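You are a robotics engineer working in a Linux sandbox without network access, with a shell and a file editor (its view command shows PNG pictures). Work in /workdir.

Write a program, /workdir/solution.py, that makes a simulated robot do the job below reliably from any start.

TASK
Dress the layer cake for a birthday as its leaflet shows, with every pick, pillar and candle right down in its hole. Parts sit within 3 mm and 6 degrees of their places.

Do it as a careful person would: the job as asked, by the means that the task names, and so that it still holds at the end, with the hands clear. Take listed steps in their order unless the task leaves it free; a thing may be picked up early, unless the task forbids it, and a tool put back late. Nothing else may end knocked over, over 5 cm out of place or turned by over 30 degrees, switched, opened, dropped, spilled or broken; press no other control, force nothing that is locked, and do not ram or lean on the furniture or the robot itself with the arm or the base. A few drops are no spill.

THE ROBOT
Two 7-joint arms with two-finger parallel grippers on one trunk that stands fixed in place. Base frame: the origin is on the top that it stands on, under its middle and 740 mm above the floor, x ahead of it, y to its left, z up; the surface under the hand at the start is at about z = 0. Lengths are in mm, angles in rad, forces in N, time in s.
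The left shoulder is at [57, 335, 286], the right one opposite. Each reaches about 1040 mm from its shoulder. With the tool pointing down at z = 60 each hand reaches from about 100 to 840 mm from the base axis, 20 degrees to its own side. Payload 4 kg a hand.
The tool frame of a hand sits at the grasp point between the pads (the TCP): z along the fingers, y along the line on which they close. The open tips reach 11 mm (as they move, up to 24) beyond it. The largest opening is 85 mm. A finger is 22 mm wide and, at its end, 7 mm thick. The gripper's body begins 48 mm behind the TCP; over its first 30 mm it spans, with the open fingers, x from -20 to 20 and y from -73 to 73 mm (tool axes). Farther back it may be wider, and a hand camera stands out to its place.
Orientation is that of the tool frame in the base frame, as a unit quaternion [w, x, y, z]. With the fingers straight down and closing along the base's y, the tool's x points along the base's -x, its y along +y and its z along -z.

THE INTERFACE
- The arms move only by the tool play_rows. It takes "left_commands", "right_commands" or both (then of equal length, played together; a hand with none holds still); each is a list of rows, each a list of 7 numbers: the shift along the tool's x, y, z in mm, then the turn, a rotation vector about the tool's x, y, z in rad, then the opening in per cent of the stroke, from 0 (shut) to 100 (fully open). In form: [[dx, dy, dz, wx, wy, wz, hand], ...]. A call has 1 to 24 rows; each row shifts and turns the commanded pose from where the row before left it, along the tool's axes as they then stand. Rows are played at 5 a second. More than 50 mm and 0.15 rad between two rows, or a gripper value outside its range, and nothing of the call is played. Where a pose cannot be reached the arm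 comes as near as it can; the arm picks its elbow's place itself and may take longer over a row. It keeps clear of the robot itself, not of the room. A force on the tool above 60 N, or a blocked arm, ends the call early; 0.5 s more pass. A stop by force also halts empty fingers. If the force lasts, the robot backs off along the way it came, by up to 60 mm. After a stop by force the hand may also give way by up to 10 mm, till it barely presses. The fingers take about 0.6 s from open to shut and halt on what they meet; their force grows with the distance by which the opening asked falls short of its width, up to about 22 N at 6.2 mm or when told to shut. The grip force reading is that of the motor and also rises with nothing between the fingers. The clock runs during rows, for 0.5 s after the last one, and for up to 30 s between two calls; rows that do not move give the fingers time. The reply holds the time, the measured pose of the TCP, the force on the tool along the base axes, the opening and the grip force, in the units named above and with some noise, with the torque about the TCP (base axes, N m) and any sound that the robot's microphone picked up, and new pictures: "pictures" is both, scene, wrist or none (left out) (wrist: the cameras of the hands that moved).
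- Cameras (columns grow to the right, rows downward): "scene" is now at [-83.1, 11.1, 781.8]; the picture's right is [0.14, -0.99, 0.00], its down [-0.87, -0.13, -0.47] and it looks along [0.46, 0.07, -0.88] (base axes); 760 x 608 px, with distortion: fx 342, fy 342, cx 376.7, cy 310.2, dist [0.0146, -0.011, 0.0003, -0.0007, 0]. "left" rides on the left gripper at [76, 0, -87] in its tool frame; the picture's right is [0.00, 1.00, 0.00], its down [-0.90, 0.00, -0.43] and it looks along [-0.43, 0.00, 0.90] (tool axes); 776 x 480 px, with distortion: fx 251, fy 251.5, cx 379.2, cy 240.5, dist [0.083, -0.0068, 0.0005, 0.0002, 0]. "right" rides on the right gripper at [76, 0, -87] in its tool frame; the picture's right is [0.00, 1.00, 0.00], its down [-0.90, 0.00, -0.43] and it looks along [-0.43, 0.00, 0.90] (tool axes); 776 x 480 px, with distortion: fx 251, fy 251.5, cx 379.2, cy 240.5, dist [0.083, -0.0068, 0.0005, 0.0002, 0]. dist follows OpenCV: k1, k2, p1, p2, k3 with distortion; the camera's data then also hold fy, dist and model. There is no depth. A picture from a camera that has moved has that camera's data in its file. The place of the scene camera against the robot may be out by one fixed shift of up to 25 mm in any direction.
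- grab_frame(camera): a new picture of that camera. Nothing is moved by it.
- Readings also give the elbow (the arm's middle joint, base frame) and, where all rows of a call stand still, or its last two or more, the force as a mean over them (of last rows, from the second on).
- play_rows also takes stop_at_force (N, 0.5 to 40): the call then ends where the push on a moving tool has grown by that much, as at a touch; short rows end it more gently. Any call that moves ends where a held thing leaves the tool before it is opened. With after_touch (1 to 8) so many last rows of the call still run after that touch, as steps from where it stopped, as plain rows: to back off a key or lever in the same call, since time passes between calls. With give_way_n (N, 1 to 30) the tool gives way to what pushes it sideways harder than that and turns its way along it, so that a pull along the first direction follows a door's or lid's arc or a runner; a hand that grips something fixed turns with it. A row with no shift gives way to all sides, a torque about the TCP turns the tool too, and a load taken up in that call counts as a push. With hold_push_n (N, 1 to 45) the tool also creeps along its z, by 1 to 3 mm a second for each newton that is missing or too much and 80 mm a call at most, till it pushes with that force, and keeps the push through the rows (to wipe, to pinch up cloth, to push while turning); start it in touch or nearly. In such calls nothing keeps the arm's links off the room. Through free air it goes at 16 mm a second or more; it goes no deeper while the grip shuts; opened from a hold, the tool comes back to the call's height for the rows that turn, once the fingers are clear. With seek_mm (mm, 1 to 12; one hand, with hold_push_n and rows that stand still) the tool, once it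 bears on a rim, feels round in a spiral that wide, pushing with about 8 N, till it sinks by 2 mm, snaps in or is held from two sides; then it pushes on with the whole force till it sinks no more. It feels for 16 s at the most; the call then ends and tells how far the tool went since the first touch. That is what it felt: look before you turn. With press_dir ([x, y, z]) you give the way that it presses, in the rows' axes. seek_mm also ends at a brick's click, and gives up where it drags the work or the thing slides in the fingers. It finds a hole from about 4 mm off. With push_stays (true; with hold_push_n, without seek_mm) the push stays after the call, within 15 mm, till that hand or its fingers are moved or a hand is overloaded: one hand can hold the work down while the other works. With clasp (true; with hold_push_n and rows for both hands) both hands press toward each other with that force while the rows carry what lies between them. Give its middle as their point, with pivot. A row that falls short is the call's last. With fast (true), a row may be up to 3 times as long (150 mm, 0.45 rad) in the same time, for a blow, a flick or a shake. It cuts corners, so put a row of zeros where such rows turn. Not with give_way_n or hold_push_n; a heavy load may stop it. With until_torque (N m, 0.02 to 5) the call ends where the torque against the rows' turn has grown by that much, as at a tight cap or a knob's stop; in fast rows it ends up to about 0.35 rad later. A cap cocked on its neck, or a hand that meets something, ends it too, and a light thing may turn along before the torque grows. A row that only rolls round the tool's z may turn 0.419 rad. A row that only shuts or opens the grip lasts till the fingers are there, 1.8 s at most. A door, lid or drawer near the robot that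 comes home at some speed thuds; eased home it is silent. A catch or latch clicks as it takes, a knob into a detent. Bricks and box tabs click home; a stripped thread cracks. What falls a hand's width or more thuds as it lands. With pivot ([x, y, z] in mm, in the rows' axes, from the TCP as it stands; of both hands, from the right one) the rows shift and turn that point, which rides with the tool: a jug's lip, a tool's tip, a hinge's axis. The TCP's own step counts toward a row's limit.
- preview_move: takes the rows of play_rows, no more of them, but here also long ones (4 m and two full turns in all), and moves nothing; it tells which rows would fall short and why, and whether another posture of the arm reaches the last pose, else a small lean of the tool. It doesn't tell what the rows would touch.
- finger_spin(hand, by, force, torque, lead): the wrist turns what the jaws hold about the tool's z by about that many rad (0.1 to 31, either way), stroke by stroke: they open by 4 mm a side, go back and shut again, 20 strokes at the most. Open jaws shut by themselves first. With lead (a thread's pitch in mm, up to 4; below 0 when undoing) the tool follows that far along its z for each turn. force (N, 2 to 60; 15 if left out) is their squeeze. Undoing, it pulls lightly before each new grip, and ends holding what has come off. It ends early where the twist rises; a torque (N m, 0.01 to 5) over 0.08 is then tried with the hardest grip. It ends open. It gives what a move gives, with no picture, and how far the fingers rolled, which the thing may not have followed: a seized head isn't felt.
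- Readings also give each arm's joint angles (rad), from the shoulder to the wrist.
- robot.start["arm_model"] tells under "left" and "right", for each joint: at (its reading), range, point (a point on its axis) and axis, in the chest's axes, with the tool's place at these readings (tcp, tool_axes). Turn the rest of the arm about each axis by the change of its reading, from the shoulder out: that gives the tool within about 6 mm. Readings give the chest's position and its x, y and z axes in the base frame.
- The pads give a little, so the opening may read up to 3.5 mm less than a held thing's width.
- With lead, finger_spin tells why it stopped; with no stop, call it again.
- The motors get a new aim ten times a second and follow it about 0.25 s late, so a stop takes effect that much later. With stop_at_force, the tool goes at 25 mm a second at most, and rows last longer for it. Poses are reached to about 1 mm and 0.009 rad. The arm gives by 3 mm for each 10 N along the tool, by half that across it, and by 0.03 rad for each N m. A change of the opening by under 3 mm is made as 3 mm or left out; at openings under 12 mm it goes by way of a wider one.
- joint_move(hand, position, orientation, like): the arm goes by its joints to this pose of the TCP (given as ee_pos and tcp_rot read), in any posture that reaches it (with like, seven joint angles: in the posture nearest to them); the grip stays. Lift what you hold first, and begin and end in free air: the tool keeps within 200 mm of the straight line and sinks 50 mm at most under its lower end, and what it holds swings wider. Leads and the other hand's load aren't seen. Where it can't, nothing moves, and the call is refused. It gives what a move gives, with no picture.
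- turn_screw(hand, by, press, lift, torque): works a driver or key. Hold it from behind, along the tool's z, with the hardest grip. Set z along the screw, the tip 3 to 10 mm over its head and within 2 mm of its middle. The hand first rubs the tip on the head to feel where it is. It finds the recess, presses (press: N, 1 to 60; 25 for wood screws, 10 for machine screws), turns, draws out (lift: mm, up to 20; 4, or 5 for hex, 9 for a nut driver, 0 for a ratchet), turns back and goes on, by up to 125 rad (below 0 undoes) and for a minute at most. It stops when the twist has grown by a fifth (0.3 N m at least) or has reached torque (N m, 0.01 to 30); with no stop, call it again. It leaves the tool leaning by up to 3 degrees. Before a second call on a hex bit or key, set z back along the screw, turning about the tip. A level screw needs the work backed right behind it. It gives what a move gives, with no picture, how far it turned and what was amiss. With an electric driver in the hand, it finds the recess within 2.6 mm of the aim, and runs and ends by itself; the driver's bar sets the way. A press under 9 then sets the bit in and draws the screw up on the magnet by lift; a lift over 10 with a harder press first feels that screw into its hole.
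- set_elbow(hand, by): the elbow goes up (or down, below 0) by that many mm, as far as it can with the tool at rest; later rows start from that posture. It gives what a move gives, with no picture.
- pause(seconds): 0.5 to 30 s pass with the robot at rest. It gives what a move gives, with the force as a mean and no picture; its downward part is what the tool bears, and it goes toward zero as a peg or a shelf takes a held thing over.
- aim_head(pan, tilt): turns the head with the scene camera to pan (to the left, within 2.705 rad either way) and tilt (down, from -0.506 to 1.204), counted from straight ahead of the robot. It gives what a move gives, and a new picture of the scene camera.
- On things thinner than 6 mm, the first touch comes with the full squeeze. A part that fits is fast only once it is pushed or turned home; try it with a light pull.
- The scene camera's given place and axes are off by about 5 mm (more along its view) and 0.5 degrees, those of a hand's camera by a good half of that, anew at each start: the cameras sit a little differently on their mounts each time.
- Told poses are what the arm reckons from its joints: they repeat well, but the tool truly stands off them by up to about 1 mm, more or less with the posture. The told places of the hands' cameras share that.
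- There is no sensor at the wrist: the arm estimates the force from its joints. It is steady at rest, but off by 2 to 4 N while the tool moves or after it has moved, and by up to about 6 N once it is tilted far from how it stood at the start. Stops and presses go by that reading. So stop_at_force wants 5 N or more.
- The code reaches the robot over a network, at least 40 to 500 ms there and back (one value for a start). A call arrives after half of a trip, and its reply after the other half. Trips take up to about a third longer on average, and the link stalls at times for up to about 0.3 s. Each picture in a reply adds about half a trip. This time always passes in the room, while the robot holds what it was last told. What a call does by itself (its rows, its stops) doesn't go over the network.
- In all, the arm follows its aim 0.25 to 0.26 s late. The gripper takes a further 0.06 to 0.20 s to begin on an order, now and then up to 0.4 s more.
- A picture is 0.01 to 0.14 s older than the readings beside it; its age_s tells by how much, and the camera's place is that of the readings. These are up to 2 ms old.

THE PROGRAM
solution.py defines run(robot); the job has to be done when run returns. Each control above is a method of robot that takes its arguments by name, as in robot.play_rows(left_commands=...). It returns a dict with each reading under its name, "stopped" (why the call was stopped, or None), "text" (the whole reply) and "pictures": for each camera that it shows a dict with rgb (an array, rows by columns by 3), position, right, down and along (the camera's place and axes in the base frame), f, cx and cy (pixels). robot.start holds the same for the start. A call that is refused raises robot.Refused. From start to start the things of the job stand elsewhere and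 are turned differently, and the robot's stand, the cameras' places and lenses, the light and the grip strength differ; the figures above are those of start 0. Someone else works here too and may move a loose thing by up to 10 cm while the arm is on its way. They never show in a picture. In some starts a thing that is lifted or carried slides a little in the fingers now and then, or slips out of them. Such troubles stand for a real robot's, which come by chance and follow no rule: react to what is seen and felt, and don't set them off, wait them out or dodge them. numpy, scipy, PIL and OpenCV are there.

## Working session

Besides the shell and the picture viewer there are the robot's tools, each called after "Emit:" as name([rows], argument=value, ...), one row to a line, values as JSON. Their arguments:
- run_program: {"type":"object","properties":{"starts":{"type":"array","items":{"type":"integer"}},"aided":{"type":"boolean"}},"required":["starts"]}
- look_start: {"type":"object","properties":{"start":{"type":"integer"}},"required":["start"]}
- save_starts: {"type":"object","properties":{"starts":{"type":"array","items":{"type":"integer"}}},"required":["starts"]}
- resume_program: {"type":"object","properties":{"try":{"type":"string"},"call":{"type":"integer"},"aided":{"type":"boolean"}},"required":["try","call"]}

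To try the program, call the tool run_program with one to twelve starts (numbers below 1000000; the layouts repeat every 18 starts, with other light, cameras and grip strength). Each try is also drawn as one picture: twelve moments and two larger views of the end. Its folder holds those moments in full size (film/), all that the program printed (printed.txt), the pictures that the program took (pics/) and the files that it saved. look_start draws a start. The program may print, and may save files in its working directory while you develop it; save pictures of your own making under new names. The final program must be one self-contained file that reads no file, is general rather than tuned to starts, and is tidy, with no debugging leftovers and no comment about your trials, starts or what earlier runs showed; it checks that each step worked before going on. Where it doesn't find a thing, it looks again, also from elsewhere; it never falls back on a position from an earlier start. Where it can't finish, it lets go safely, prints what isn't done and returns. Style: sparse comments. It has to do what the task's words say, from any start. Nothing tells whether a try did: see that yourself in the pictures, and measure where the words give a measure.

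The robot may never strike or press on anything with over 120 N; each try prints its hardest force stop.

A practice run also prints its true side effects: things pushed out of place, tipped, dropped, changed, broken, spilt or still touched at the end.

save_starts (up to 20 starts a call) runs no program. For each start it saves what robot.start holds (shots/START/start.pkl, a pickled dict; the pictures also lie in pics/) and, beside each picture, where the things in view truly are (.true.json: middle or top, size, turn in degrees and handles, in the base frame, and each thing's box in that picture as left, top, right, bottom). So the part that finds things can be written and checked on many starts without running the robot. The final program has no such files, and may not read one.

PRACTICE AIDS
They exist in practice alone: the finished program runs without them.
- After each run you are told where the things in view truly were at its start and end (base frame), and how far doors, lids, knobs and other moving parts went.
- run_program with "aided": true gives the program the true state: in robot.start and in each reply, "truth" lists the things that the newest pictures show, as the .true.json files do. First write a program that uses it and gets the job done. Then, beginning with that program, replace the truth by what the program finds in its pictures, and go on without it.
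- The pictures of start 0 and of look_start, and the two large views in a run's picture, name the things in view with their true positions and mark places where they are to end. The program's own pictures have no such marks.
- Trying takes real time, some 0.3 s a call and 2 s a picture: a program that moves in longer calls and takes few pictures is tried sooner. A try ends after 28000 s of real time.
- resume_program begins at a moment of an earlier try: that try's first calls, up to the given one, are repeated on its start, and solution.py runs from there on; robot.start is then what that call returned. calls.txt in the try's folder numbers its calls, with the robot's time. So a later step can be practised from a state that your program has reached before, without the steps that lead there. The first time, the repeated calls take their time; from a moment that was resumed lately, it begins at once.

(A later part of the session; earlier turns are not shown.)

Emit:
run_program(starts=[108,109,110,111,112,113], aided=true)

```text
start 108: the program ran to its end; ended at 2390 s after 1460 calls; force stops 0; side effects: none; picture: runs/026_start108/film.png
truly, at the start (base frame, mm): layer cake middle [335.0, 60.0, 39.0], turned -90.0 degrees; cake pillar middle [281.0, 478.0, 11.0], turned -116.0 degrees; cake pillar middle [307.0, 314.0, 50.0], turned -94.0 degrees; cake pillar middle [387.0, 270.0, 11.0], turned 38.0 degrees; honeycomb plate middle [560.0, 385.0, 37.0], turned -119.0 degrees; hexagon cake middle [262.0, -119.0, 18.0], turned -102.0 degrees; candle holder middle [244.0, -297.0, 8.0], turned 180.0 degrees; birthday candle middle [436.0, -116.0, 36.0], turned -100.0 degrees; hexagon cake middle [146.0, -93.0, 18.0], turned -114.0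 degrees; candle holder middle [409.0, -283.0, 8.0], turned -93.0 degrees; birthday candle middle [427.0, -166.0, 36.0], turned -100.0 degrees; hexagon cake middle [164.0, -220.0, 18.0], turned 29.0 degrees; candle holder middle [202.0, -346.0, 8.0], turned 116.0 degrees; birthday candle middle [418.0, -215.0, 36.0], turned -100.0 degrees; sugar bee middle [175.0, 102.0, 8.0], turned -122.0 degrees; sugar bee middle [248.0, 524.0, 8.0], turned -68.0 degrees
truly, at the end (base frame, mm): layer cake middle [335.0, 60.0, 39.0], turned -90.0 degrees; cake pillar middle [312.0, 20.0, 87.0], turned 6.0 degrees; honeycomb plate middle [334.0, 60.0, 157.0], turned 150.0 degrees; hexagon cake middle [354.0, 25.0, 152.0], turned -30.0 degrees; candle holder middle [293.0, 60.0, 169.0], turned -143.0 degrees; birthday candle middle [354.0, 26.0, 203.0], turned -120.0 degrees; hexagon cake middle [355.0, 96.0, 152.0], turned 91.0 degrees; candle holder middle [354.0, 26.0, 169.0], turned 173.0 degrees; birthday candle middle [293.0, 60.0, 203.0], turned -143.0 degrees; hexagon cake middle [293.0, 60.0, 152.0], turned -150.0 degrees; candle holder middle [354.0, 95.0, 169.0], turned 30.0 degrees; birthday candle middle [355.0, 96.0, 203.0], turned -92.0 degrees; sugar bee middle [256.0, 106.0, 75.0], turned -120.0 degrees; sugar bee middle [415.0, 15.0, 75.0], turned -120.0 degrees; sugar bee middle [335.0, 152.0, 75.0], turned 0.0 degrees; sugar bee middle [335.0, -32.0, 75.0], turned 0.0 degrees

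start 109: the program ran to its end; ended at 1998 s after 1336 calls; force stops 0; side effects: none; picture: runs/026_start109/film.png
truly, at the start (base frame, mm): layer cake middle [343.0, 59.0, 39.0], turned -90.0 degrees; cake pillar middle [359.0, 384.0, 50.0], turned -82.0 degrees; cake pillar middle [367.0, 330.0, 50.0], turned -82.0 degrees; cake pillar middle [374.0, 275.0, 50.0], turned -82.0 degrees; honeycomb plate middle [521.0, 365.0, 37.0], turned -105.0 degrees; hexagon cake middle [237.0, -147.0, 18.0], turned -99.0 degrees; candle holder middle [410.0, -271.0, 8.0], turned 107.0 degrees; birthday candle middle [379.0, -146.0, 36.0], turned -89.0 degrees; hexagon cake middle [342.0, -331.0, 18.0], turned -171.0 degrees; candle holder middle [206.0, -287.0, 8.0], turned -90.0 degrees; birthday candle middle [380.0, -196.0, 36.0], turned -89.0 degrees; hexagon cake middle [105.0, -216.0, 18.0], turned -115.0 degrees; candle holder middle [502.0, -65.0, 8.0], turned -33.0 degrees; birthday candle middle [381.0, -246.0, 36.0], turned -89.0 degrees; sugar bee middle [148.0, 249.0, 19.0], turned 34.0 degrees; sugar bee middle [98.0, -53.0, 8.0], turned -54.0 degrees
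truly, at the end (base frame, mm): layer cake middle [343.0, 59.0, 39.0], turned -91.0 degrees; cake pillar middle [319.0, 19.0, 87.0], turned -32.0 degrees; honeycomb plate middle [343.0, 59.0, 157.0], turned 150.0 degrees; hexagon cake middle [302.0, 59.0, 152.0], turned -150.0 degrees; candle holder middle [364.0, 94.0, 169.0], turned 3.0 degrees; birthday candle middle [362.0, 24.0, 203.0], turned -44.0 degrees; hexagon cake middle [364.0, 94.0, 152.0], turned -90.0 degrees; candle holder middle [301.0, 59.0, 169.0], turned 102.0 degrees; birthday candle middle [364.0, 94.0, 203.0], turned -141.0 degrees; hexagon cake middle [363.0, 24.0, 152.0], turned 90.0 degrees; candle holder middle [363.0, 24.0, 169.0], turned 23.0 degrees; birthday candle middle [301.0, 60.0, 203.0], turned -115.0 degrees; sugar bee middle [422.0, 13.0, 75.0], turned 59.0 degrees; sugar bee middle [341.0, -32.0, 75.0], turned -1.0 degrees; sugar bee middle [263.0, 106.0, 75.0], turned 59.0 degrees; sugar bee middle [343.0, 152.0, 75.0], turned -1.0 degrees

start 110: the program ran to its end; ended at 2635 s after 1647 calls; force stops 0; side effects: none; picture: runs/026_start110/film.png
truly, at the start (base frame, mm): layer cake middle [373.0, 11.0, 39.0], turned -88.0 degrees; cake pillar middle [434.0, 313.0, 11.0], turned -172.0 degrees; cake pillar middle [357.0, 265.0, 50.0], turned -90.0 degrees; cake pillar middle [357.0, 210.0, 50.0], turned -90.0 degrees; honeycomb plate middle [529.0, 282.0, 37.0], turned -90.0 degrees; hexagon cake middle [179.0, -149.0, 18.0], turned -119.0 degrees; candle holder middle [423.0, -332.0, 8.0], turned 102.0 degrees; birthday candle middle [363.0, -165.0, 36.0], turned -89.0 degrees; hexagon cake middle [189.0, -279.0, 18.0], turned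 -14.0 degrees; candle holder middle [504.0, -226.0, 8.0], turned -70.0 degrees; birthday candle middle [364.0, -215.0, 36.0], turned -89.0 degrees; hexagon cake middle [289.0, -351.0, 18.0], turned -150.0 degrees; candle holder middle [409.0, -251.0, 8.0], turned -167.0 degrees; birthday candle middle [364.0, -265.0, 36.0], turned -89.0 degrees; sugar bee middle [264.0, 75.0, 10.0], turned -70.0 degrees; sugar bee middle [354.0, 355.0, 6.0], turned 85.0 degrees
truly, at the end (base frame, mm): layer cake middle [372.0, 11.0, 39.0], turned -89.0 degrees; cake pillar middle [419.0, 13.0, 87.0], turned -136.0 degrees; cake pillar middle [351.0, -29.0, 87.0], turned -114.0 degrees; honeycomb plate middle [372.0, 11.0, 157.0], turned -88.0 degrees; hexagon cake middle [391.0, 46.0, 152.0], turned 152.0 degrees; candle holder middle [391.0, 46.0, 169.0], turned -86.0 degrees; birthday candle middle [395.0, -23.0, 203.0], turned -165.0 degrees; hexagon cake middle [395.0, -25.0, 152.0], turned 92.0 degrees; candle holder middle [331.0, 10.0, 169.0], turned -4.0 degrees; birthday candle middle [330.0, 9.0, 203.0], turned -31.0 degrees; hexagon cake middle [331.0, 10.0, 152.0], turned -148.0 degrees; candle holder middle [395.0, -24.0, 169.0], turned 27.0 degrees; birthday candle middle [392.0, 46.0, 203.0], turned -144.0 degrees; sugar bee middle [375.0, -80.0, 75.0], turned -179.0 degrees; sugar bee middle [453.0, -33.0, 75.0], turned -119.0 degrees; sugar bee middle [370.0, 104.0, 75.0], turned -179.0 degrees

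start 111: the program ran to its end; ended at 2211 s after 1504 calls; force stops 0; side effects: none; picture: runs/026_start111/film.png
truly, at the start (base frame, mm): layer cake middle [321.0, -16.0, 39.0], turned -95.0 degrees; cake pillar middle [401.0, 340.0, 11.0], turned 175.0 degrees; cake pillar middle [357.0, 215.0, 50.0], turned -90.0 degrees; cake pillar middle [357.0, 160.0, 50.0], turned -90.0 degrees; honeycomb plate middle [518.0, 272.0, 37.0], turned -89.0 degrees; hexagon cake middle [248.0, -206.0, 18.0], turned -77.0 degrees; candle holder middle [164.0, -276.0, 8.0], turned -25.0 degrees; birthday candle middle [370.0, -225.0, 36.0], turned -69.0 degrees; hexagon cake middle [252.0, -289.0, 18.0], turned -69.0 degrees; candle holder middle [368.0, -412.0, 8.0], turned -171.0 degrees; birthday candle middle [388.0, -272.0, 36.0], turned -69.0 degrees; hexagon cake middle [256.0, -428.0, 18.0], turned 6.0 degrees; candle holder middle [463.0, -324.0, 8.0], turned 110.0 degrees; birthday candle middle [407.0, -318.0, 36.0], turned -69.0 degrees; sugar bee middle [141.0, 77.0, 8.0], turned -126.0 degrees; sugar bee middle [305.0, 335.0, 8.0], turned 98.0 degrees
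truly, at the end (base frame, mm): layer cake middle [321.0, -16.0, 39.0], turned -95.0 degrees; honeycomb plate middle [321.0, -18.0, 157.0], turned -95.0 degrees; hexagon cake middle [344.0, 15.0, 152.0], turned 24.0 degrees; candle holder middle [281.0, -15.0, 169.0], turned 100.0 degrees; birthday candle middle [281.0, -15.0, 203.0], turned -72.0 degrees; hexagon cake middle [338.0, -54.0, 152.0], turned -95.0 degrees; candle holder middle [338.0, -54.0, 169.0], turned -128.0 degrees; birthday candle middle [344.0, 15.0, 203.0], turned 7.0 degrees; hexagon cake middle [281.0, -15.0, 152.0], turned 84.0 degrees; candle holder middle [344.0, 15.0, 169.0], turned 134.0 degrees; birthday candle middle [338.0, -54.0, 203.0], turned 14.0 degrees; sugar bee middle [313.0, -108.0, 75.0], turned 175.0 degrees; sugar bee middle [404.0, 22.0, 75.0], turned 114.0 degrees; sugar bee middle [329.0, 76.0, 75.0], turned 175.0 degrees; sugar bee middle [237.0, -54.0, 75.0], turned -66.0 degrees; sugar bee middle [246.0, 37.0, 75.0], turned 54.0 degrees

start 112: the program ran to its end; ended at 2182 s after 1316 calls; force stops 0; side effects: none; picture: runs/026_start112/film.png
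truly, at the start (base frame, mm): layer cake middle [345.0, 77.0, 39.0], turned 180.0 degrees; cake pillar middle [468.0, 437.0, 11.0], turned 92.0 degrees; cake pillar middle [357.0, 315.0, 50.0], turned -90.0 degrees; cake pillar middle [357.0, 260.0, 50.0], turned -90.0 degrees; honeycomb plate middle [460.0, 315.0, 37.0], turned -90.0 degrees; hexagon cake middle [243.0, -112.0, 18.0], turned 88.0 degrees; candle holder middle [503.0, -145.0, 8.0], turned -138.0 degrees; birthday candle middle [436.0, -134.0, 36.0], turned -103.0 degrees; hexagon cake middle [165.0, -118.0, 18.0], turned -101.0 degrees; candle holder middle [511.0, -199.0, 8.0], turned -157.0 degrees; birthday candle middle [425.0, -182.0, 36.0], turned -103.0 degrees; hexagon cake middle [287.0, -327.0, 18.0], turned -99.0 degrees; candle holder middle [383.0, -302.0, 8.0], turned 2.0 degrees; birthday candle middle [414.0, -231.0, 36.0], turned -103.0 degrees; sugar bee middle [262.0, 419.0, 8.0], turned -117.0 degrees; sugar bee middle [73.0, 210.0, 8.0], turned -96.0 degrees
truly, at the end (base frame, mm): layer cake middle [344.0, 77.0, 39.0], turned 180.0 degrees; cake pillar middle [468.0, 437.0, 11.0], turned 92.0 degrees; cake pillar middle [304.0, 99.0, 87.0], turned -143.0 degrees; cake pillar middle [384.0, 100.0, 87.0], turned -78.0 degrees; honeycomb plate middle [460.0, 315.0, 37.0], turned -90.0 degrees; hexagon cake middle [243.0, -112.0, 18.0], turned 88.0 degrees; candle holder middle [503.0, -145.0, 8.0], turned -138.0 degrees; birthday candle middle [436.0, -134.0, 36.0], turned -103.0 degrees; hexagon cake middle [165.0, -118.0, 18.0], turned -101.0 degrees; candle holder middle [511.0, -199.0, 8.0], turned -157.0 degrees; birthday candle middle [425.0, -182.0, 36.0], turned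 -103.0 degrees; hexagon cake middle [287.0, -327.0, 18.0], turned -99.0 degrees; candle holder middle [383.0, -302.0, 8.0], turned 2.0 degrees; birthday candle middle [414.0, -231.0, 36.0], turned -103.0 degrees; sugar bee middle [437.0, 76.0, 75.0], turned -91.0 degrees; sugar bee middle [390.0, 156.0, 75.0], turned -30.0 degrees
Not done: pillar, plate, hexagon cake, hive, holder, candle (the fingers missed the pillar).

start 113: the program ran to its end; ended at 2738 s after 1557 calls; force stops 0; side effects: none; picture: runs/026_start113/film.png
truly, at the start (base frame, mm): layer cake middle [285.0, 10.0, 39.0], turned -90.0 degrees; cake pillar middle [319.0, 400.0, 11.0], turned 81.0 degrees; cake pillar middle [307.0, 265.0, 50.0], turned -90.0 degrees; cake pillar middle [336.0, 210.0, 11.0], turned -21.0 degrees; honeycomb plate middle [482.0, 371.0, 37.0], turned 58.0 degrees; hexagon cake middle [126.0, -158.0, 18.0], turned -93.0 degrees; candle holder middle [331.0, -178.0, 8.0], turned 81.0 degrees; birthday candle middle [334.0, -209.0, 36.0], turned -105.0 degrees; hexagon cake middle [24.0, -176.0, 18.0], turned 62.0 degrees; candle holder middle [311.0, -113.0, 9.0], turned 164.0 degrees; birthday candle middle [322.0, -258.0, 36.0], turned -105.0 degrees; hexagon cake middle [160.0, -330.0, 18.0], turned 0.0 degrees; candle holder middle [233.0, -316.0, 8.0], turned -178.0 degrees; birthday candle middle [309.0, -306.0, 36.0], turned -105.0 degrees; sugar bee middle [242.0, 466.0, 6.0], turned 72.0 degrees; sugar bee middle [122.0, 309.0, 19.0], turned 171.0 degrees
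truly, at the end (base frame, mm): layer cake middle [285.0, 10.0, 39.0], turned -90.0 degrees; cake pillar middle [331.0, 10.0, 87.0], turned 134.0 degrees; cake pillar middle [262.0, 50.0, 87.0], turned -128.0 degrees; cake pillar middle [338.0, 235.0, 11.0], turned -11.0 degrees; honeycomb plate middle [482.0, 371.0, 37.0], turned 58.0 degrees; hexagon cake middle [126.0, -158.0, 18.0], turned -93.0 degrees; candle holder middle [331.0, -178.0, 8.0], turned 81.0 degrees; birthday candle middle [334.0, -209.0, 36.0], turned -105.0 degrees; hexagon cake middle [24.0, -176.0, 18.0], turned 62.0 degrees; candle holder middle [310.0, -115.0, 9.0], turned 164.0 degrees; birthday candle middle [322.0, -258.0, 36.0], turned -105.0 degrees; hexagon cake middle [160.0, -330.0, 18.0], turned 0.0 degrees; candle holder middle [233.0, -316.0, 8.0], turned -178.0 degrees; birthday candle middle [309.0, -306.0, 36.0], turned -105.0 degrees; sugar bee middle [285.0, 101.0, 75.0], turned 0.0 degrees; sugar bee middle [285.0, -82.0, 75.0], turned 180.0 degrees
Not done: pillar, plate, hexagon cake, hive, holder, candle (the pillar is not where it was).
```

```bash
cd /workdir; for s in 112 113; do echo "=== $s"; grep -E '!!|GAVE|STOP|GONE|SOUND|lost|push|REFUSED|SURVEYED' runs/026_start$s/log.txt | cut -c1-220 | head -60; done
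```

```text
=== 112
 116  46  23 SURVEYED missing [] cpu 18
 342 188  54   push bee right [-0.3  0.5 -0.8] [42.  72.7  0. ]
 361 196  55 !!  the bee can't be gripped where it is
1063 715 145   lost pillar [ 372.1 -206.3   10.9]
1063 715 145 !!  the pillar is not where it was
1111 739 152 !!  the fingers missed the pillar
1127 746 155   lost holder [ 384.3 -299.9    7.6]
1148 757 157 !!  the fingers missed the pillar
1185 776 162 !!  the fingers missed the pillar
1221 797 167 !!  the fingers missed the pillar
1258 815 172 !!  the fingers missed the pillar
1297 836 177 !!  the fingers missed the pillar
1335 858 182 !!  the fingers missed the pillar
1372 877 187 !!  the fingers missed the pillar
1411 900 192 !!  the fingers missed the pillar
1448 920 197 !!  the fingers missed the pillar
1491 946 202 !!  the fingers missed the pillar
1529 965 207 !!  the fingers missed the pillar
1564 985 212 !!  the fingers missed the pillar
1602 1005 217 !!  the fingers missed the pillar
1640 1025 222 !!  the fingers missed the pillar
1679 1046 227 !!  the fingers missed the pillar
1716 1066 232 !!  the fingers missed the pillar
1755 1088 237 !!  the fingers missed the pillar
1795 1111 242 !!  the fingers missed the pillar
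1833 1131 247 !!  the fingers missed the pillar
1868 1150 252 !!  the fingers missed the pillar
1908 1173 257 !!  the fingers missed the pillar
1945 1193 262 !!  the fingers missed the pillar
1983 1213 267 !!  the fingers missed the pillar
2019 1232 272 !!  the fingers missed the pillar
2058 1251 277 !!  the fingers missed the pillar
2099 1272 282 !!  the fingers missed the pillar
2138 1293 287 !!  the fingers missed the pillar
2176 1314 292 !!  the fingers missed the pillar
2181 1316 292 GAVE UP the fingers missed the pillar
=== 113
 175  79  43 SURVEYED missing ['holder'] cpu 32
 190  85  45   push bee left [-0.5 -0.2 -0.8] [-8.8 32.8  0. ]
 203  91  46 !!  the bee can't be gripped where it is
 226 105  52   push bee right [ 0.3  0.1 -0.9] [ 57.  -98.7   0. ]
 244 113  53 !!  the bee can't be gripped where it is
 272 125  57   push bee right [-0.4  0.6 -0.7] [17.  29.4  0. ]
 286 132  58 !!  the bee can't be gripped where it is
 617 376 109   lost bee [131.1 -28.5   8. ]
 617 376 109 !!  the bee is not where it was
 727 455 126   push pillar left [-0.5 -0.2 -0.8] [ 0. 34.  0.]
 740 461 127 !!  the bee can't be gripped where it is
 789 483 135 STOP play_rows stopped in row 6 (right hand): the held thing left the tool; the commanded pose is now the
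 789 483 135 !!  the right arm did not get there: stopped in row 6 (right hand): the held thing left the tool; the commanded pose is now the measured one
 791 484 135   GONE at [361.8 202.2 118.8] yaw 175 tilt 79
 809 492 139   push bee left [-0.3 -0.2 -0.9] [ 41.7 -41.7   0. ]
 817 498 140 STOP play_rows stopped in row 3 (left hand): the force on the tool changed by as much as was asked; the c
 819 499 140 !!  the left arm did not get there: stopped in row 3 (left hand): the force on the tool changed by as much as was asked; the commanded pose now lies on the row's line, as far along as the tool got
 833 505 142   push bee right [-0.5  0.2 -0.8] [ -29.5 -110.1    0. ]
 852 512 143 !!  the bee can't be gripped where it is
 968 596 161   push bee left [-0.3 -0.2 -0.9] [ 59.4 -59.4   0. ]
 975 600 162 STOP play_rows stopped in row 3 (left hand): the force on the tool changed by as much as was asked; the c
 977 601 162 !!  the left arm did not get there: stopped in row 3 (left hand): the force on the tool changed by as much as was asked; the commanded pose now lies on the row's line, as far along as the tool got
 989 607 164   push bee left [-0.4 -0.6 -0.7] [ 59.4 -59.4   0. ]
 998 612 165 STOP play_rows stopped in row 3 (left hand): the force on the tool changed by as much as was asked; the c
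1000 613 165 !!  the left arm did not get there: stopped in row 3 (left hand): the force on the tool changed by as much as was asked; the commanded pose now lies on the row's line, as far along as the tool got
1003 616 166   push bee left [-0.4 -0.6 -0.7] [ 59.4 -59.4   0. ]
1011 620 167 STOP play_rows stopped in row 3 (left hand): the force on the tool changed by as much as was asked; the c
1013 621 167 !!  the left arm did not get there: stopped in row 3 (left hand): the force on the tool changed by as much as was asked; the commanded pose now lies on the row's line, as far along as the tool got
1016 624 168   push bee left [-0.4 -0.6 -0.7] [ 59.4 -59.4   0. ]
1024 628 169 STOP play_rows stopped in row 3 (left hand): the force on the tool changed by as much as was asked; the c
1026 629 169 !!  the left arm did not get there: stopped in row 3 (left hand): the force on the tool changed by as much as was asked; the commanded pose now lies on the row's line, as far along as the tool got
1036 635 171   push bee left [-0.4 -0.6 -0.7] [ 59.4 -59.4   0. ]
1045 640 172 STOP play_rows stopped in row 3 (left hand): the force on the tool changed by as much as was asked; the c
1047 641 172 !!  the left arm did not get there: stopped in row 3 (left hand): the force on the tool changed by as much as was asked; the commanded pose now lies on the row's line, as far along as the tool got
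1050 644 173   push bee left [-0.4 -0.6 -0.7] [ 59.4 -59.4   0. ]
1058 648 174 STOP play_rows stopped in row 3 (left hand): the force on the tool changed by as much as was asked; the c
1060 649 174 !!  the left arm did not get there: stopped in row 3 (left hand): the force on the tool changed by as much as was asked; the commanded pose now lies on the row's line, as far along as the tool got
1063 652 175   push bee left [-0.4 -0.6 -0.7] [ 59.4 -59.4   0. ]
1071 656 176 STOP play_rows stopped in row 3 (left hand): the force on the tool changed by as much as was asked; the c
1073 657 176 !!  the left arm did not get there: stopped in row 3 (left hand): the force on the tool changed by as much as was asked; the commanded pose now lies on the row's line, as far along as the tool got
1084 663 178   push bee left [-0.4 -0.6 -0.7] [ 59.4 -59.4   0. ]
1092 667 179 STOP play_rows stopped in row 3 (left hand): the force on the tool changed by as much as was asked; the c
1094 668 179 !!  the left arm did not get there: stopped in row 3 (left hand): the force on the tool changed by as much as was asked; the commanded pose now lies on the row's line, as far along as the tool got
1097 671 180   push bee left [-0.4 -0.6 -0.7] [ 59.4 -59.4   0. ]
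1105 675 181 STOP play_rows stopped in row 3 (left hand): the force on the tool changed by as much as was asked; the c
1106 676 181 !!  the left arm did not get there: stopped in row 3 (left hand): the force on the tool changed by as much as was asked; the commanded pose now lies on the row's line, as far along as the tool got
1109 679 182   push bee left [-0.4 -0.6 -0.7] [ 41.7 -41.7   0. ]
1117 683 183 STOP play_rows stopped in row 3 (left hand): the force on the tool changed by as much as was asked; the c
1119 684 183 !!  the left arm did not get there: stopped in row 3 (left hand): the force on the tool changed by as much as was asked; the commanded pose now lies on the row's line, as far along as the tool got
1130 690 185   push bee left [-0.4 -0.6 -0.7] [ 59.4 -59.4   0. ]
1139 695 186 STOP play_rows stopped in row 3 (left hand): the force on the tool changed by as much as was asked; the c
1141 696 186 !!  the left arm did not get there: stopped in row 3 (left hand): the force on the tool changed by as much as was asked; the commanded pose now lies on the row's line, as far along as the tool got
1144 699 187   push bee left [-0.4 -0.6 -0.7] [ 59.4 -59.4   0. ]
1154 706 188 STOP play_rows stopped in row 3 (left hand): the force on the tool changed by as much as was asked; the c
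1156 707 188 !!  the left arm did not get there: stopped in row 3 (left hand): the force on the tool changed by as much as was asked; the commanded pose now lies on the row's line, as far along as the tool got
1160 710 189   push bee left [-0.4 -0.6 -0.7] [ 59.4 -59.4   0. ]
1168 715 190 STOP play_rows stopped in row 3 (left hand): the force on the tool changed by as much as was asked; the c
1170 716 190 !!  the left arm did not get there: stopped in row 3 (left hand): the force on the tool changed by as much as was asked; the commanded pose now lies on the row's line, as far along as the tool got
1179 722 192   push bee left [-0.4 -0.6 -0.7] [ 59.4 -59.4   0. ]
1187 726 193 STOP play_rows stopped in row 3 (left hand): the force on the tool changed by as much as was asked; the c
```

```bash
cd /workdir && for s in 108 109 110 111; do echo "=== $s"; grep -E '!!|GAVE|STOP|GONE|SOUND|lost|push|REFUSED|SURVEYED' runs/026_start$s/log.txt | cut -c1-200 | head -40; done
```

```text
=== 108
  88  41  23 SURVEYED missing [] cpu 16
 570 340  82   push bee left [-0.3 -0.5 -0.8] [51.1 29.5  0. ]
 586 347  83 !!  the bee can't be gripped where it is
 639 372  89 !!  the bee has to be gripped anew
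1277 789 166 STOP play_rows stopped in row 2 (left hand): the held thing left the tool; the commanded pose is now the 
1279 790 166 STOP play_rows stopped in row 2 (left hand): the held thing left the tool; the commanded pose is now the 
1282 791 166 STOP play_rows stopped in row 6 (left hand): the held thing left the tool; the commanded pose is now the 
1285 794 167   GONE at [ 262.2 -117.2  132.4] yaw 108 tilt 0
1285 794 167 !!  the hexagon cake has left the fingers
1471 904 193 STOP play_rows stopped in row 1 (left hand): the held thing left the tool; the commanded pose is now the 
1755 1085 228   lost holder [ 244.8 -297.2    7.6]
1755 1085 228 !!  the holder is not where it was
1911 1145 252 !!  the other hand can't get at the holder
1911 1146 253 !!  the other hand can't get at the holder
1931 1154 254 !!  the holder has to be gripped anew
=== 109
 103  46  23 SURVEYED missing [] cpu 16
 486 292  70 !!  the bee has to be gripped anew
1142 758 157 STOP play_rows stopped in row 2 (left hand): the held thing left the tool; the commanded pose is now the 
1143 759 157 STOP play_rows stopped in row 2 (left hand): the held thing left the tool; the commanded pose is now the 
1208 804 168 STOP play_rows stopped in row 2 (left hand): the held thing left the tool; the commanded pose is now the 
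1210 805 168 STOP play_rows stopped in row 2 (left hand): the held thing left the tool; the commanded pose is now the 
1290 858 178 STOP play_rows stopped in row 2 (left hand): the held thing left the tool; the commanded pose is now the 
1291 859 178 STOP play_rows stopped in row 3 (left hand): the held thing left the tool; the commanded pose is now the 
1310 869 183 !!  the hexagon cake can't be made out in the hand
1355 901 193 STOP play_rows stopped in row 4 (left hand): the held thing left the tool; the commanded pose is now the 
1684 1112 235 !!  the holder has to be gripped anew
=== 110
 181  78  43 SURVEYED missing ['bee'] cpu 33
 204  88  47   push bee right [ 0.2  0.3 -0.9] [-17.  -29.4   0. ]
 217  94  48 !!  the bee can't be gripped where it is
 463 268  84 REFUSED joint_move it found no way there; nothing moved
 482 277  87 !!  the bee has slid in the fingers
 556 329  94   push pillar left [ 0.1 -0.6 -0.8] [-17.  -29.4   0. ]
 569 335  95 !!  the bee can't be gripped where it is
 696 414 116   push bee left [-0.6 -0.5 -0.7] [-34.   0.   0.]
 708 421 117 STOP play_rows stopped in row 9 (left hand): the force on the tool changed by as much as was asked; the c
 711 422 117 !!  the left arm did not get there: stopped in row 9 (left hand): the force on the tool changed by as much as was asked; the commanded pose now lies on the row's line, as far along as the
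 731 430 121   push bee left [-0.6 -0.5 -0.7] [-34.   0.   0.]
 744 436 122 !!  the bee can't be gripped where it is
 782 447 126   push bee left [-0.1 -0.6 -0.8] [32.8  8.8  0. ]
 797 454 127 !!  the bee can't be gripped where it is
 815 462 131   push bee left [-0.3 -0.5 -0.8] [-34.   0.   0.]
 830 470 132 !!  the bee can't be gripped where it is
 855 479 136   push bee left [-0.1 -0.6 -0.8] [32.8  8.8  0. ]
 871 487 137 !!  the bee can't be gripped where it is
 898 498 142   push bee left [-0.6 -0.5 -0.7] [-34.   0.   0.]
 913 505 143 !!  the bee can't be gripped where it is
 941 514 147   push bee left [-0.1 -0.6 -0.8] [32.8  8.8  0. ]
 954 521 148 !!  the bee can't be gripped where it is
1087 574 176   push bee left [-0.1 -0.6 -0.8] [57.  15.3  0. ]
1102 581 177 !!  the bee can't be gripped where it is
1118 588 180   push bee right [ 0.3 -0.2 -0.9] [-80.6 -80.6   0. ]
1136 595 181 !!  the bee can't be gripped where it is
1267 683 200   push bee left [-0.3 -0.2 -0.9] [-80.6  80.6   0. ]
1280 688 201 STOP play_rows stopped in row 18 (left hand): the force on the tool changed by as much as was asked; the 
1282 689 201 !!  the left arm did not get there: stopped in row 18 (left hand): the force on the tool changed by as much as was asked; the commanded pose now lies on the row's line, as far along as th
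1304 703 207 STOP play_rows stopped in row 3 (left hand): the force on the tool changed by as much as was asked; the c
1304 703 207 !!  the left arm did not get there: stopped in row 3 (left hand): the force on the tool changed by as much as was asked; the commanded pose now lies on the row's line, as far along as the
1315 711 210 STOP play_rows stopped in row 4 (left hand): the force on the tool changed by as much as was asked; the c
1315 711 210 !!  the left arm did not get there: stopped in row 4 (left hand): the force on the tool changed by as much as was asked; the commanded pose now lies on the row's line, as far along as the
1332 721 214 STOP play_rows stopped in row 4 (left hand): the force on the tool changed by as much as was asked; the c
1332 721 214 !!  the left arm did not get there: stopped in row 4 (left hand): the force on the tool changed by as much as was asked; the commanded pose now lies on the row's line, as far along as the
1341 725 215   push bee left [-0.3 -0.2 -0.9] [-59.4  59.4   0. ]
1357 732 216 !!  the bee can't be gripped where it is
1574 887 245   lost pillar [357.7 208.   50. ]
1574 887 245 !!  the pillar is not where it was
1582 892 247   lost pillar [356.7 262.3  50. ]
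=== 111
 103  41  21 SURVEYED missing [] cpu 16
 128  53  26   lost bee [142.4  75.9   8. ]
 128  53  26 !!  the bee is not where it was
 466 282  70   push bee left [-0.5 -0.2 -0.8] [ 29.5 110.1   0. ]
 486 291  71 !!  the bee can't be gripped where it is
 762 477 106   push bee left [-0.2 -0.3 -0.9] [-98.7  57.    0. ]
 772 482 107 STOP play_rows stopped in row 7 (left hand): the force on the tool changed by as much as was asked; the c
 774 483 107 !!  the left arm did not get there: stopped in row 7 (left hand): the force on the tool changed by as much as was asked; the commanded pose now lies on the row's line, as far along as the
 805 496 111   push bee left [-0.1 -0.3 -0.9] [-59.4  59.4   0. ]
 815 501 112 STOP play_rows stopped in row 7 (left hand): the force on the tool changed by as much as was asked; the c
 817 502 112 !!  the left arm did not get there: stopped in row 7 (left hand): the force on the tool changed by as much as was asked; the commanded pose now lies on the row's line, as far along as the
 856 523 118 !!  the fingers missed the bee
1364 909 185 STOP play_rows stopped in row 2 (left hand): the held thing left the tool; the commanded pose is now the 
1551 1036 212 STOP play_rows stopped in row 1 (left hand): the held thing left the tool; the commanded pose is now the 
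1627 1093 225 !!  the hive does not sit in its place
```

```bash
cd /workdir && cat src/h_job.py | head -220
```

```text
# ---------------------------------------------------------------- the job

def seats(kind, mouths, yaw=0.0):
    return upright(*(mouths - DEPTH[kind] * Z).T, np.arctan2(mouths[:, 1], mouths[:, 0]) + yaw)


# The leaflet's steps: the kind of part, what bears it, and its poses on that.
STEPS = [(BEE, CAKE, seats(BEE, BEE_HOLES, np.pi / 2)),
         (PILLAR, CAKE, seats(PILLAR, PILLAR_HOLES + 0.6 * Z)),
         (PLATE, CAKE, seats(PLATE, grid(0, 0, CAKE_TOP + 51.6), np.pi / 3)),
         (HEXAGON, PLATE, seats(HEXAGON, CELLS + 4.5 * Z)),
         (HIVE, PLATE, seats(HIVE, grid(0, 0, 73))),
         (HOLDER, HEXAGON, seats(HOLDER, grid(0, 0, HEX_TOP))),
         (CANDLE, HOLDER, seats(CANDLE, grid(0, 0, 33)))]
# The openings by which the fingers close on a soft cake.
GENTLY = (52, 48.5, 45)
# Where to try, around the measured place, for a hole that was missed.
PROBES = np.vstack([np.zeros((2, 3)), ring(0, 1.2, 4)])
HOVER = 25


def misplacement(kind, pose, seat):
    """How far a part is off its seat, where 1 is the most that may pass."""
    middle = shift(kind.centre)
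    error = untwist(inv(seat @ middle) @ pose @ middle)
    note("  off", error[:3], np.degrees(error[3:]))  #dev
    lean = 0.055 if kind in (PLATE, HEXAGON) else 0.17
    return max(norm(error[:2]) / 3, abs(error[2]) / 2.8, norm(error[3:5]) / lean, bool(kind.symmetry) * abs(error[5]) / 0.09)


class Job(Survey):
    seat_in_doubt = False
    spared = None

    def confirm(self, thing, view):
        """Measures a loose part and its neighbours anew."""
        there = self.refit(thing, [view])
        if thing.merit < SURE - 0.1 and thing.level is not None and thing.kind in STEMS:
            there = self.reconsider(thing, view)
        if not there:
            for stand in self.all(BIG_RACK) + self.all(SMALL_RACK):
                if distance(thing.pose[:3, 3], [stand]) < -3:
                    self.things.remove(stand)
            self.lose(thing)
            raise Trouble(f"the {thing.kind.name} is not where it was")
        known = len(self.things)
        self.review(view, thing)
        if len(self.things) < known:
            self.views.append(view)
            self.find(False, 1)
        for other in self.around(thing):
            if other.kind in COUNTS and not other.placed and distance(thing.centre, [other]) < 50:
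                self.refit(other, [view], 2.0)

    def inspect(self, thing):
        """Looks at a part till it has been seen well from two sides."""
        for _ in range(2):
            close = [view for view in thing.views if view.scale(thing.centre) > 0.9]
            ways = np.array([unit(view.eye - thing.centre) for view in close]).reshape(-1, 3)
            if close and (thing.kind not in STEMS or thing.merit > SURE - 0.1 and (ways @ ways.T).min() < 0.92):
                return
            near = np.vstack([thing.centre, apply(thing.pose, thing.kind.balls[::5, :3])])
            self.confirm(thing, self.look(near, 170, 25, apart=close, but=[thing]))

    def pick(self, thing, seat):
        """Takes a part up; returns the arm that has it. One that can't be had where it lies is pushed away."""
        with contextlib.suppress(NoWay):
            self.inspect(thing)
        stubborn = thing.level == 0 and thing.failures % 4 == 0
        for arm, goal, width, use in () if stubborn else pick_plans(self.arms, thing, seat, self.spared):
            arm.opening = width + PLAY
            if arm.try_travel(np.array([arm.above(goal, 75), goal])):
                break
        else:
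            self.push_free(thing)
            raise Trouble(f"the {thing.kind.name} can't be gripped where it is")
        planned = inv(goal) @ thing.pose
        note("  plan", arm.name, use, "w", width, "gap %.1f" % lane(goal, width, arm.obstacles(thing)), goal[:3, 2], planned[:3, 3], planned[:3, 2])  #dev
        for level in (75, 35):
            arm.move(shift(level * Z) @ goal, 20, stop_at_force=10)
            self.confirm(thing, self.snap(arm)[0])
            goal = follow(goal, planned, thing)
            if lane(goal, width, arm.obstacles(thing)) < 0.3 or norm(untwist(inv(arm.pose) @ goal)[3:]) > 0.25:
                raise NoWay(f"the {thing.kind.name} lies otherwise than it seemed")
        arm.move(shift(12 * Z) @ goal, 5, stop_at_force=7)
        aim = arm.settle(goal, 12, 0.7)
        arm.follow(line(arm.aim, aim, 2.5), stop_at_force=6)
        arm.settle(goal, 0, 0.35, 2)
        for opening in GENTLY if thing.kind is HEXAGON else [0]:
            arm.set_opening(opening)
        note("  closed", arm.width, untwist(inv(goal) @ arm.pose)[:3], arm.force, truth(thing))  #dev
        if not max(width - 5, 2) < arm.width < width + 4 and thing.kind is not HEXAGON:
            arm.set_opening(width + PLAY)
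            raise Trouble(f"the fingers missed the {thing.kind.name}")
        arm.hold(thing, use)
        arm.follow(line(aim, shift(45 * Z) @ aim, 8))
        arm.rise()
        self.check_hold(arm)
        return arm

    def push_free(self, wanted):
        """Pushes a part out of a corner of the table with shut fingers; a part that lies against it goes first."""
        heap = [thing for thing in self.around(wanted) if thing.kind in STEMS and thing.level == 0
                and room(place_balls(thing.pose, thing.kind.balls), [wanted]) < 8] + [wanted]
        for thing, arm, way in (plan for part in heap if part.level == 0 for plan in push_plans(self.arms, part, self.table)):
            arm.opening = 0
            if arm.try_travel(np.array([arm.above(way[0]), *way])):
                break
        else:
            raise NoWay(f"the {wanted.kind.name} can't be got at")
        note("  push", thing.kind.name, arm.name, way[2][:3, 2], way[3][:3, 3] - way[2][:3, 3])  #dev
        arm.move(way[0], 20, stop_at_force=10)
        self.confirm(thing, self.snap(arm)[0])
        if room(arm.hand(way[2]), [thing]) < 1:
            raise NoWay(f"the {thing.kind.name} lies otherwise than it seemed")
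        try:
            arm.follow(polyline([arm.pose, way[1], shift(15 * Z) @ way[2]], 8), stop_at_force=8)
            aim = arm.settle(way[2], 15, 0.8)
            arm.follow(line(arm.aim, aim, 2.5), stop_at_force=6)
            for part in [part for part in heap if part in self.things]:
                self.forget(part, wanted.centre + (way[3][:3, 3] - way[2][:3, 3]) * (thing is wanted))
            arm.follow(line(aim, aim @ inv(way[2]) @ way[3], 4), stop_at_force=6)
        finally:
            lifted = shift((way[1][2, 3] - arm.pose[2, 3]) * Z) @ arm.pose
            arm.follow(polyline([arm.pose, lifted, lifted @ shift(-70 * Z)], 15))

    def check_hold(self, arm):
        thing = arm.held
        gone = arm.width < 2
        if thing.kind is HEXAGON:
            views = self.snap(arm)
            gone = (agreement(HEXAGON, thing.pose, views[0], self.around(thing))[0] < 0
                    and self.fit_grip(arm, views)[1] < 0.45)
        if gone:
            note("  GONE", truth(thing))  #dev
            arm.held = None
            self.forget(thing, thing.centre)
            raise Trouble(f"the {thing.kind.name} has left the fingers")

    def measure_grip(self, arm, views):
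        grip, match = self.fit_grip(arm, views)
        if match < 0.3 + 0.1 * (arm.held.kind is HEXAGON):
            raise Trouble(f"the {arm.held.kind.name} can't be made out in the hand")
        arm.grip, arm.held.pose = grip, arm.pose @ grip

    def hand_over(self, giver):
        thing, taker = giver.held, giver.other
        width = TOP_GRIP[thing.kind][1]

        def grips():
            free = receiving_grips(thing.kind, giver.grip, giver.width)
            if not len(free):
                raise NoWay(f"the other hand can't get at the {thing.kind.name}")
            return free

        def ways(give, take):
            return np.array([give, give @ shift(-70 * Z)]), np.array([take @ shift(-60 * Z), take])

        taker.opening = width + 2 * PLAY
        for give, take in meetings(giver, taker, grips(), self.cake):
            out, into = ways(give, take)
            if taker.posture_for(into) is not None and giver.try_travel(out):
                break
        else:
            raise NoWay("the hands find no place to meet")
        if not taker.try_travel(into, True):
            taker.travel(into)
            giver.travel(out, True)
        for standoff in (30, 0):
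            self.check_hold(giver)
            self.measure_grip(giver, self.snap(taker, giver))
            options = thing.pose @ grips()
            take = options[norm(untwist(inv(take) @ options)[:, 3:]).argmin()]
            taker.move(take @ shift(-standoff * Z), 6, stop_at_force=8)
        taker.settle(take, 0, 0.7)
        taker.set_opening(0)
        note("  taken", taker.width, taker.force, giver.force, truth(thing))  #dev
        if taker.width < width - 6:
            taker.set_opening(width + 2 * PLAY)
            raise Trouble(f"the {taker.name} hand missed the {thing.kind.name}")
        giver.held = None
        giver.set_opening(giver.width + 14)
        taker.hold(thing, "place")
        giver.move(giver.pose @ shift(-70 * Z), 15)
        self.check_hold(taker)
        return taker

    def align(self, view, base):
        """Shifts a view so that it shows a thing where that is known to be."""
        seen = fit(base.kind, base.pose, [view], self.around(base), loose(1.5, 0.001), spans=(3, 2, 1.2, 0.8))[0]
        view.told = shift(base.pose[:3, 3] - seen[:3, 3]) @ view.told
        note("  side off", base.pose[:3, 3] - seen[:3, 3])  #dev

    def both_views(self, arm, base):
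        """Pictures from both hands, made to agree on the thing that is to bear a part."""
        own, side = self.snap(arm, arm.other)
        if not self.refit(base, [own], 1.0):
            raise Trouble(f"the {base.kind.name} is not where it was")
        self.align(side, base)
        return [own, side]

    def sight(self, arm, base, seat):
        """Measures the held part and its seat; returns the hand's pose with the part on that."""
        self.measure_grip(arm, self.both_views(arm, base))
        return nearest(arm.held, base.pose @ seat) @ inv(arm.grip)

    def line_up(self, arm, base, seat, goal):
        thing = arm.held
        for _ in range(3):
            arm.move(shift((DEPTH[thing.kind] + HOVER) * Z) @ goal, 8)
            last, goal = goal, self.sight(arm, base, seat)
            if lane(goal, TOP_GRIP[thing.kind][1], arm.obstacles()) < 0:
                raise Trouble(f"the {thing.kind.name} has slid in the fingers")
            step = untwist(inv(last) @ goal)
            if norm(step[:3]) < 2 and norm(step[3:]) < 0.04:
                break
        return goal

    def insert(self, arm, base, seat):
        thing = arm.held
```

```bash
cd /workdir && cat src/h_job.py | tail -n +221
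```

```text
        kind, depth = thing.kind, DEPTH[thing.kind]
        goals = placings(arm, arm.grip, thing, base.pose @ seat)
        if not any(arm.try_travel(np.array([arm.above(goal, depth + 60), goal])) for goal in goals):
            raise NoWay(f"the {kind.name} can't be brought to its place")
        self.check_hold(arm)
        own = self.snap(arm)[0]
        if not self.refit(base, [own]):
            raise Trouble(f"the {base.kind.name} is not where it was")
        goal = nearest(thing, base.pose @ seat) @ inv(arm.grip)
        arm.move(shift((depth + HOVER) * Z) @ goal, 5, stop_at_force=8)
        mouth = (base.pose @ seat)[:3, 3] + depth * Z
        self.aim_camera(mouth + np.array([14, 5, 22, 32, 42])[:, None] * Z, 160, 56, apart=[own], but=[thing])
        self.seat_in_doubt = True
        for probe in PROBES:
            goal = self.line_up(arm, base, seat, goal)
            arm.move(shift(probe + (depth + 5) * Z) @ goal, 5)
            aim = arm.settle(shift(probe) @ goal, depth + 5, 0.35)
            note("  tip", truth(thing))  #dev
            if arm.lower(aim, depth, kind is HEXAGON) < 2.1:
                return self.release(arm)
            arm.follow(line(arm.aim, shift((depth + 12) * Z) @ aim, 6))
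            if is_askew(kind, arm.width):
                arm.use = "move"
                break
        raise Trouble(f"the {kind.name} does not go into its place")

    def release(self, arm):
        thing, arm.held = arm.held, None
        thing.views, thing.level = [], None
        arm.set_opening(max(arm.width, TOP_GRIP[thing.kind][1]) + PLAY)
        arm.follow(line(arm.aim, shift(45 * Z) @ arm.aim, 9))

    def check_seat(self, kind, base, seat, views):
        """Notes what the views show on a seat; tells whether that is its part, right down."""
        goal = base.pose @ seat
        supposed = [thing for thing in self.all(kind) if not thing.placed and norm(thing.pose[:3, 3] - goal[:3, 3]) < 30]
        for thing in supposed:
            self.forget(thing, thing.centre)
        merit, pose = 0, goal
        for up in np.arange(0, DEPTH[kind] + 3, 4.5):
            if merit < 0.55:
                found, match, count = fit(kind, shift(up * Z) @ goal, views, self.around(), loose(2, 0.08), exact=2)
                merit, pose = max((merit, pose), (match * count / (count + 8) - 0.05 * (up > 0), found), key=lambda one: one[0])
        note("  seated %.2f n %d" % (merit, count), truth(Thing(kind, pose)))  #dev
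        if merit < 0.33:
            return False
        thing = self.add(kind, pose)
        thing.failures = sum(other.failures for other in supposed)
        if misplacement(kind, pose, goal) < 0.95 + 0.05 * thing.failures:
            thing.pose, thing.placed = upright(*pose[:2, 3], goal[2, 3], yaw_of(pose)), True
            base.riders.append(thing)
            self.seat_in_doubt, self.spared = False, None
        return thing.placed

    def check_seat_again(self, kind, base, seat):
        self.seat_in_doubt = False
        near = apply(base.pose @ seat, np.vstack([kind.centre + DEPTH[kind] / 2 * Z, kind.balls[::5, :3]]))
        loose_parts = [thing for thing in self.all(kind) if not thing.placed]
        views = [self.look(near, 170, 30, but=loose_parts)]
        self.refit(base, views)
        views.append(self.look(near, 170, 50, apart=views, but=loose_parts))
        self.align(views[1], base)
        return self.check_seat(kind, base, seat, views)

    def put_down(self, arm):
        """Lays the held part on a free place of the table."""
        thing = arm.held
        spots = self.table.points[::23]
        costs = norm(spots - self.cake.pose[:3, 3]) / 150 + crampedness(spots, thing, arm.obstacles())
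        lying = shift(-thing.centre) @ thing.pose
        if arm.pose[2, 2] > -0.45:
            lying = turn("y", np.pi) @ arm.grip
        parts = shift(spots[np.argsort(costs)[:30]])[:, None] @ turn("z", rad(np.arange(0, 360, 30))) @ lying
        poses = parts.reshape(-1, 4, 4) @ inv(arm.grip)
        poses = shift((0.5 - height(arm.hand(poses[0]))) * Z) @ poses
        poses = poses[room(arm.hand(poses), arm.obstacles()) > 15]
        for goal in poses[np.argsort(arm.awkwardness(poses))[:30]]:
            if arm.try_travel(np.array([arm.above(goal), goal])):
                arm.move(shift(15 * Z) @ goal, 5, stop_at_force=8)
                arm.play(line(arm.aim, goal, 1.5), stop_at_force=5)
                self.forget(thing, thing.centre)
                self.release(arm)
                return arm.rise()
        raise NoWay(f"there is no free place for the {thing.kind.name}")

    def recover(self):
        """Brings both hands into free air and out of the scene camera's sight of the cake."""
        for arm in self.arms:
            if arm.other.held and norm(arm.other.held.centre - arm.pose[:3, 3]) < 55:
                arm.move(arm.pose @ shift(-70 * Z), 15)
        for arm in self.arms:
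            arm.rise()
            if arm.held:
                self.check_hold(arm)
        if self.cake:
            self.clear_sight()

    def choose(self, kind):
        """The part to take next: one that has got onto the cake, or else the one with the most room."""
        if kind in self.missing():
            self.search([kind, RACK_SEATS.get(kind, [kind])[0]], 16, True)
        parts = [thing for thing in self.all(kind) if not thing.placed]
        if not parts:
            self.refuted.clear()
            raise Trouble(f"no {kind.name} is to be seen")
        thing = max(parts, key=lambda part: (distance(part.centre, self.around(part)) - 100 * part.failures
                                             + 600 * (part.centre[2] > CAKE_TOP - 10)))
        note("==", kind.name, truth(thing))  #dev
        thing.failures += 1
        return thing

    def mount(self, kind, base, seat):
        self.views = [self.overview()]
        self.track_cake(self.views[0])
        arm = next((arm for arm in self.arms if arm.held), None)
        if not arm and self.seat_in_doubt and self.check_seat_again(kind, base, seat):
            return
        arm = arm or self.pick(self.choose(kind), base.pose @ seat)
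        arm.tries += 1
        if arm.use == "move" or arm.tries > 2:
            self.spared = arm if arm.use == "place" else None
            self.put_down(arm)
            raise Trouble(f"the {kind.name} has to be gripped anew")
        if arm.use == "hand over":
            arm = self.hand_over(arm)
        self.insert(arm, base, seat)
        if not self.check_seat(kind, base, seat, self.both_views(arm, base)):
            raise Trouble(f"the {kind.name} does not sit in its place")

    def insist(self, action, tries):
        """Tries a step till it works, and leaves the hands in free air."""
        for _ in range(tries):
            try:
                for arm in self.arms:
                    arm.rise()
                return action()
            except (Trouble, ValueError, IndexError) as trouble:
                last = trouble
                note("!! ", trouble if isinstance(trouble, Trouble) else traceback.format_exc())  #dev
            for _ in range(3):
                with contextlib.suppress(Trouble):
                    self.recover()
                    break
        raise Trouble(last)

    def finish(self):
        """Leaves both hands empty and clear of the cake."""
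        for arm in self.arms:
            if arm.held:
                self.put_down(arm)
        self.recover()


def follow(goal, planned, thing):
    """The grip that keeps its place on a part whose pose has been measured anew."""
    part = thing.pose if thing.kind.symmetry else frame(thing.pose[:3, 3], thing.pose[:3, 2], (goal @ planned)[:3, 0])
    moved = part @ inv(planned)
    return shift(Z * max(goal[2, 3] - moved[2, 3], 0) * (goal[2, 3] < 32)) @ moved


def nearest(thing, seat):
    """The seat, turned by the part's symmetry to where the part stands now."""
    angle = yaw_of(inv(seat) @ thing.pose)
    return seat @ turn("z", angle - (wrap(angle, 2 * np.pi / thing.kind.symmetry) if thing.kind.symmetry else 0))


def run(robot):
    job = Job(robot)
    watch(job)  #dev
    done = 0
    try:
        job.insist(job.get_bearings, 4)
        job.insist(lambda: job.search(COUNTS, 14, False), 3)
        surveyed(job)  #dev
        for kind, bearer, poses in STEPS:
            for base in job.all(bearer):
                for seat in poses:
                    job.insist(lambda: job.mount(kind, base, seat), 30)
            done += 1
    except Trouble as trouble:
        print(f"Not done: {', '.join(step[0].name for step in STEPS[done:])} ({trouble}).")
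    with contextlib.suppress(Trouble):
        job.insist(job.finish, 3)
```

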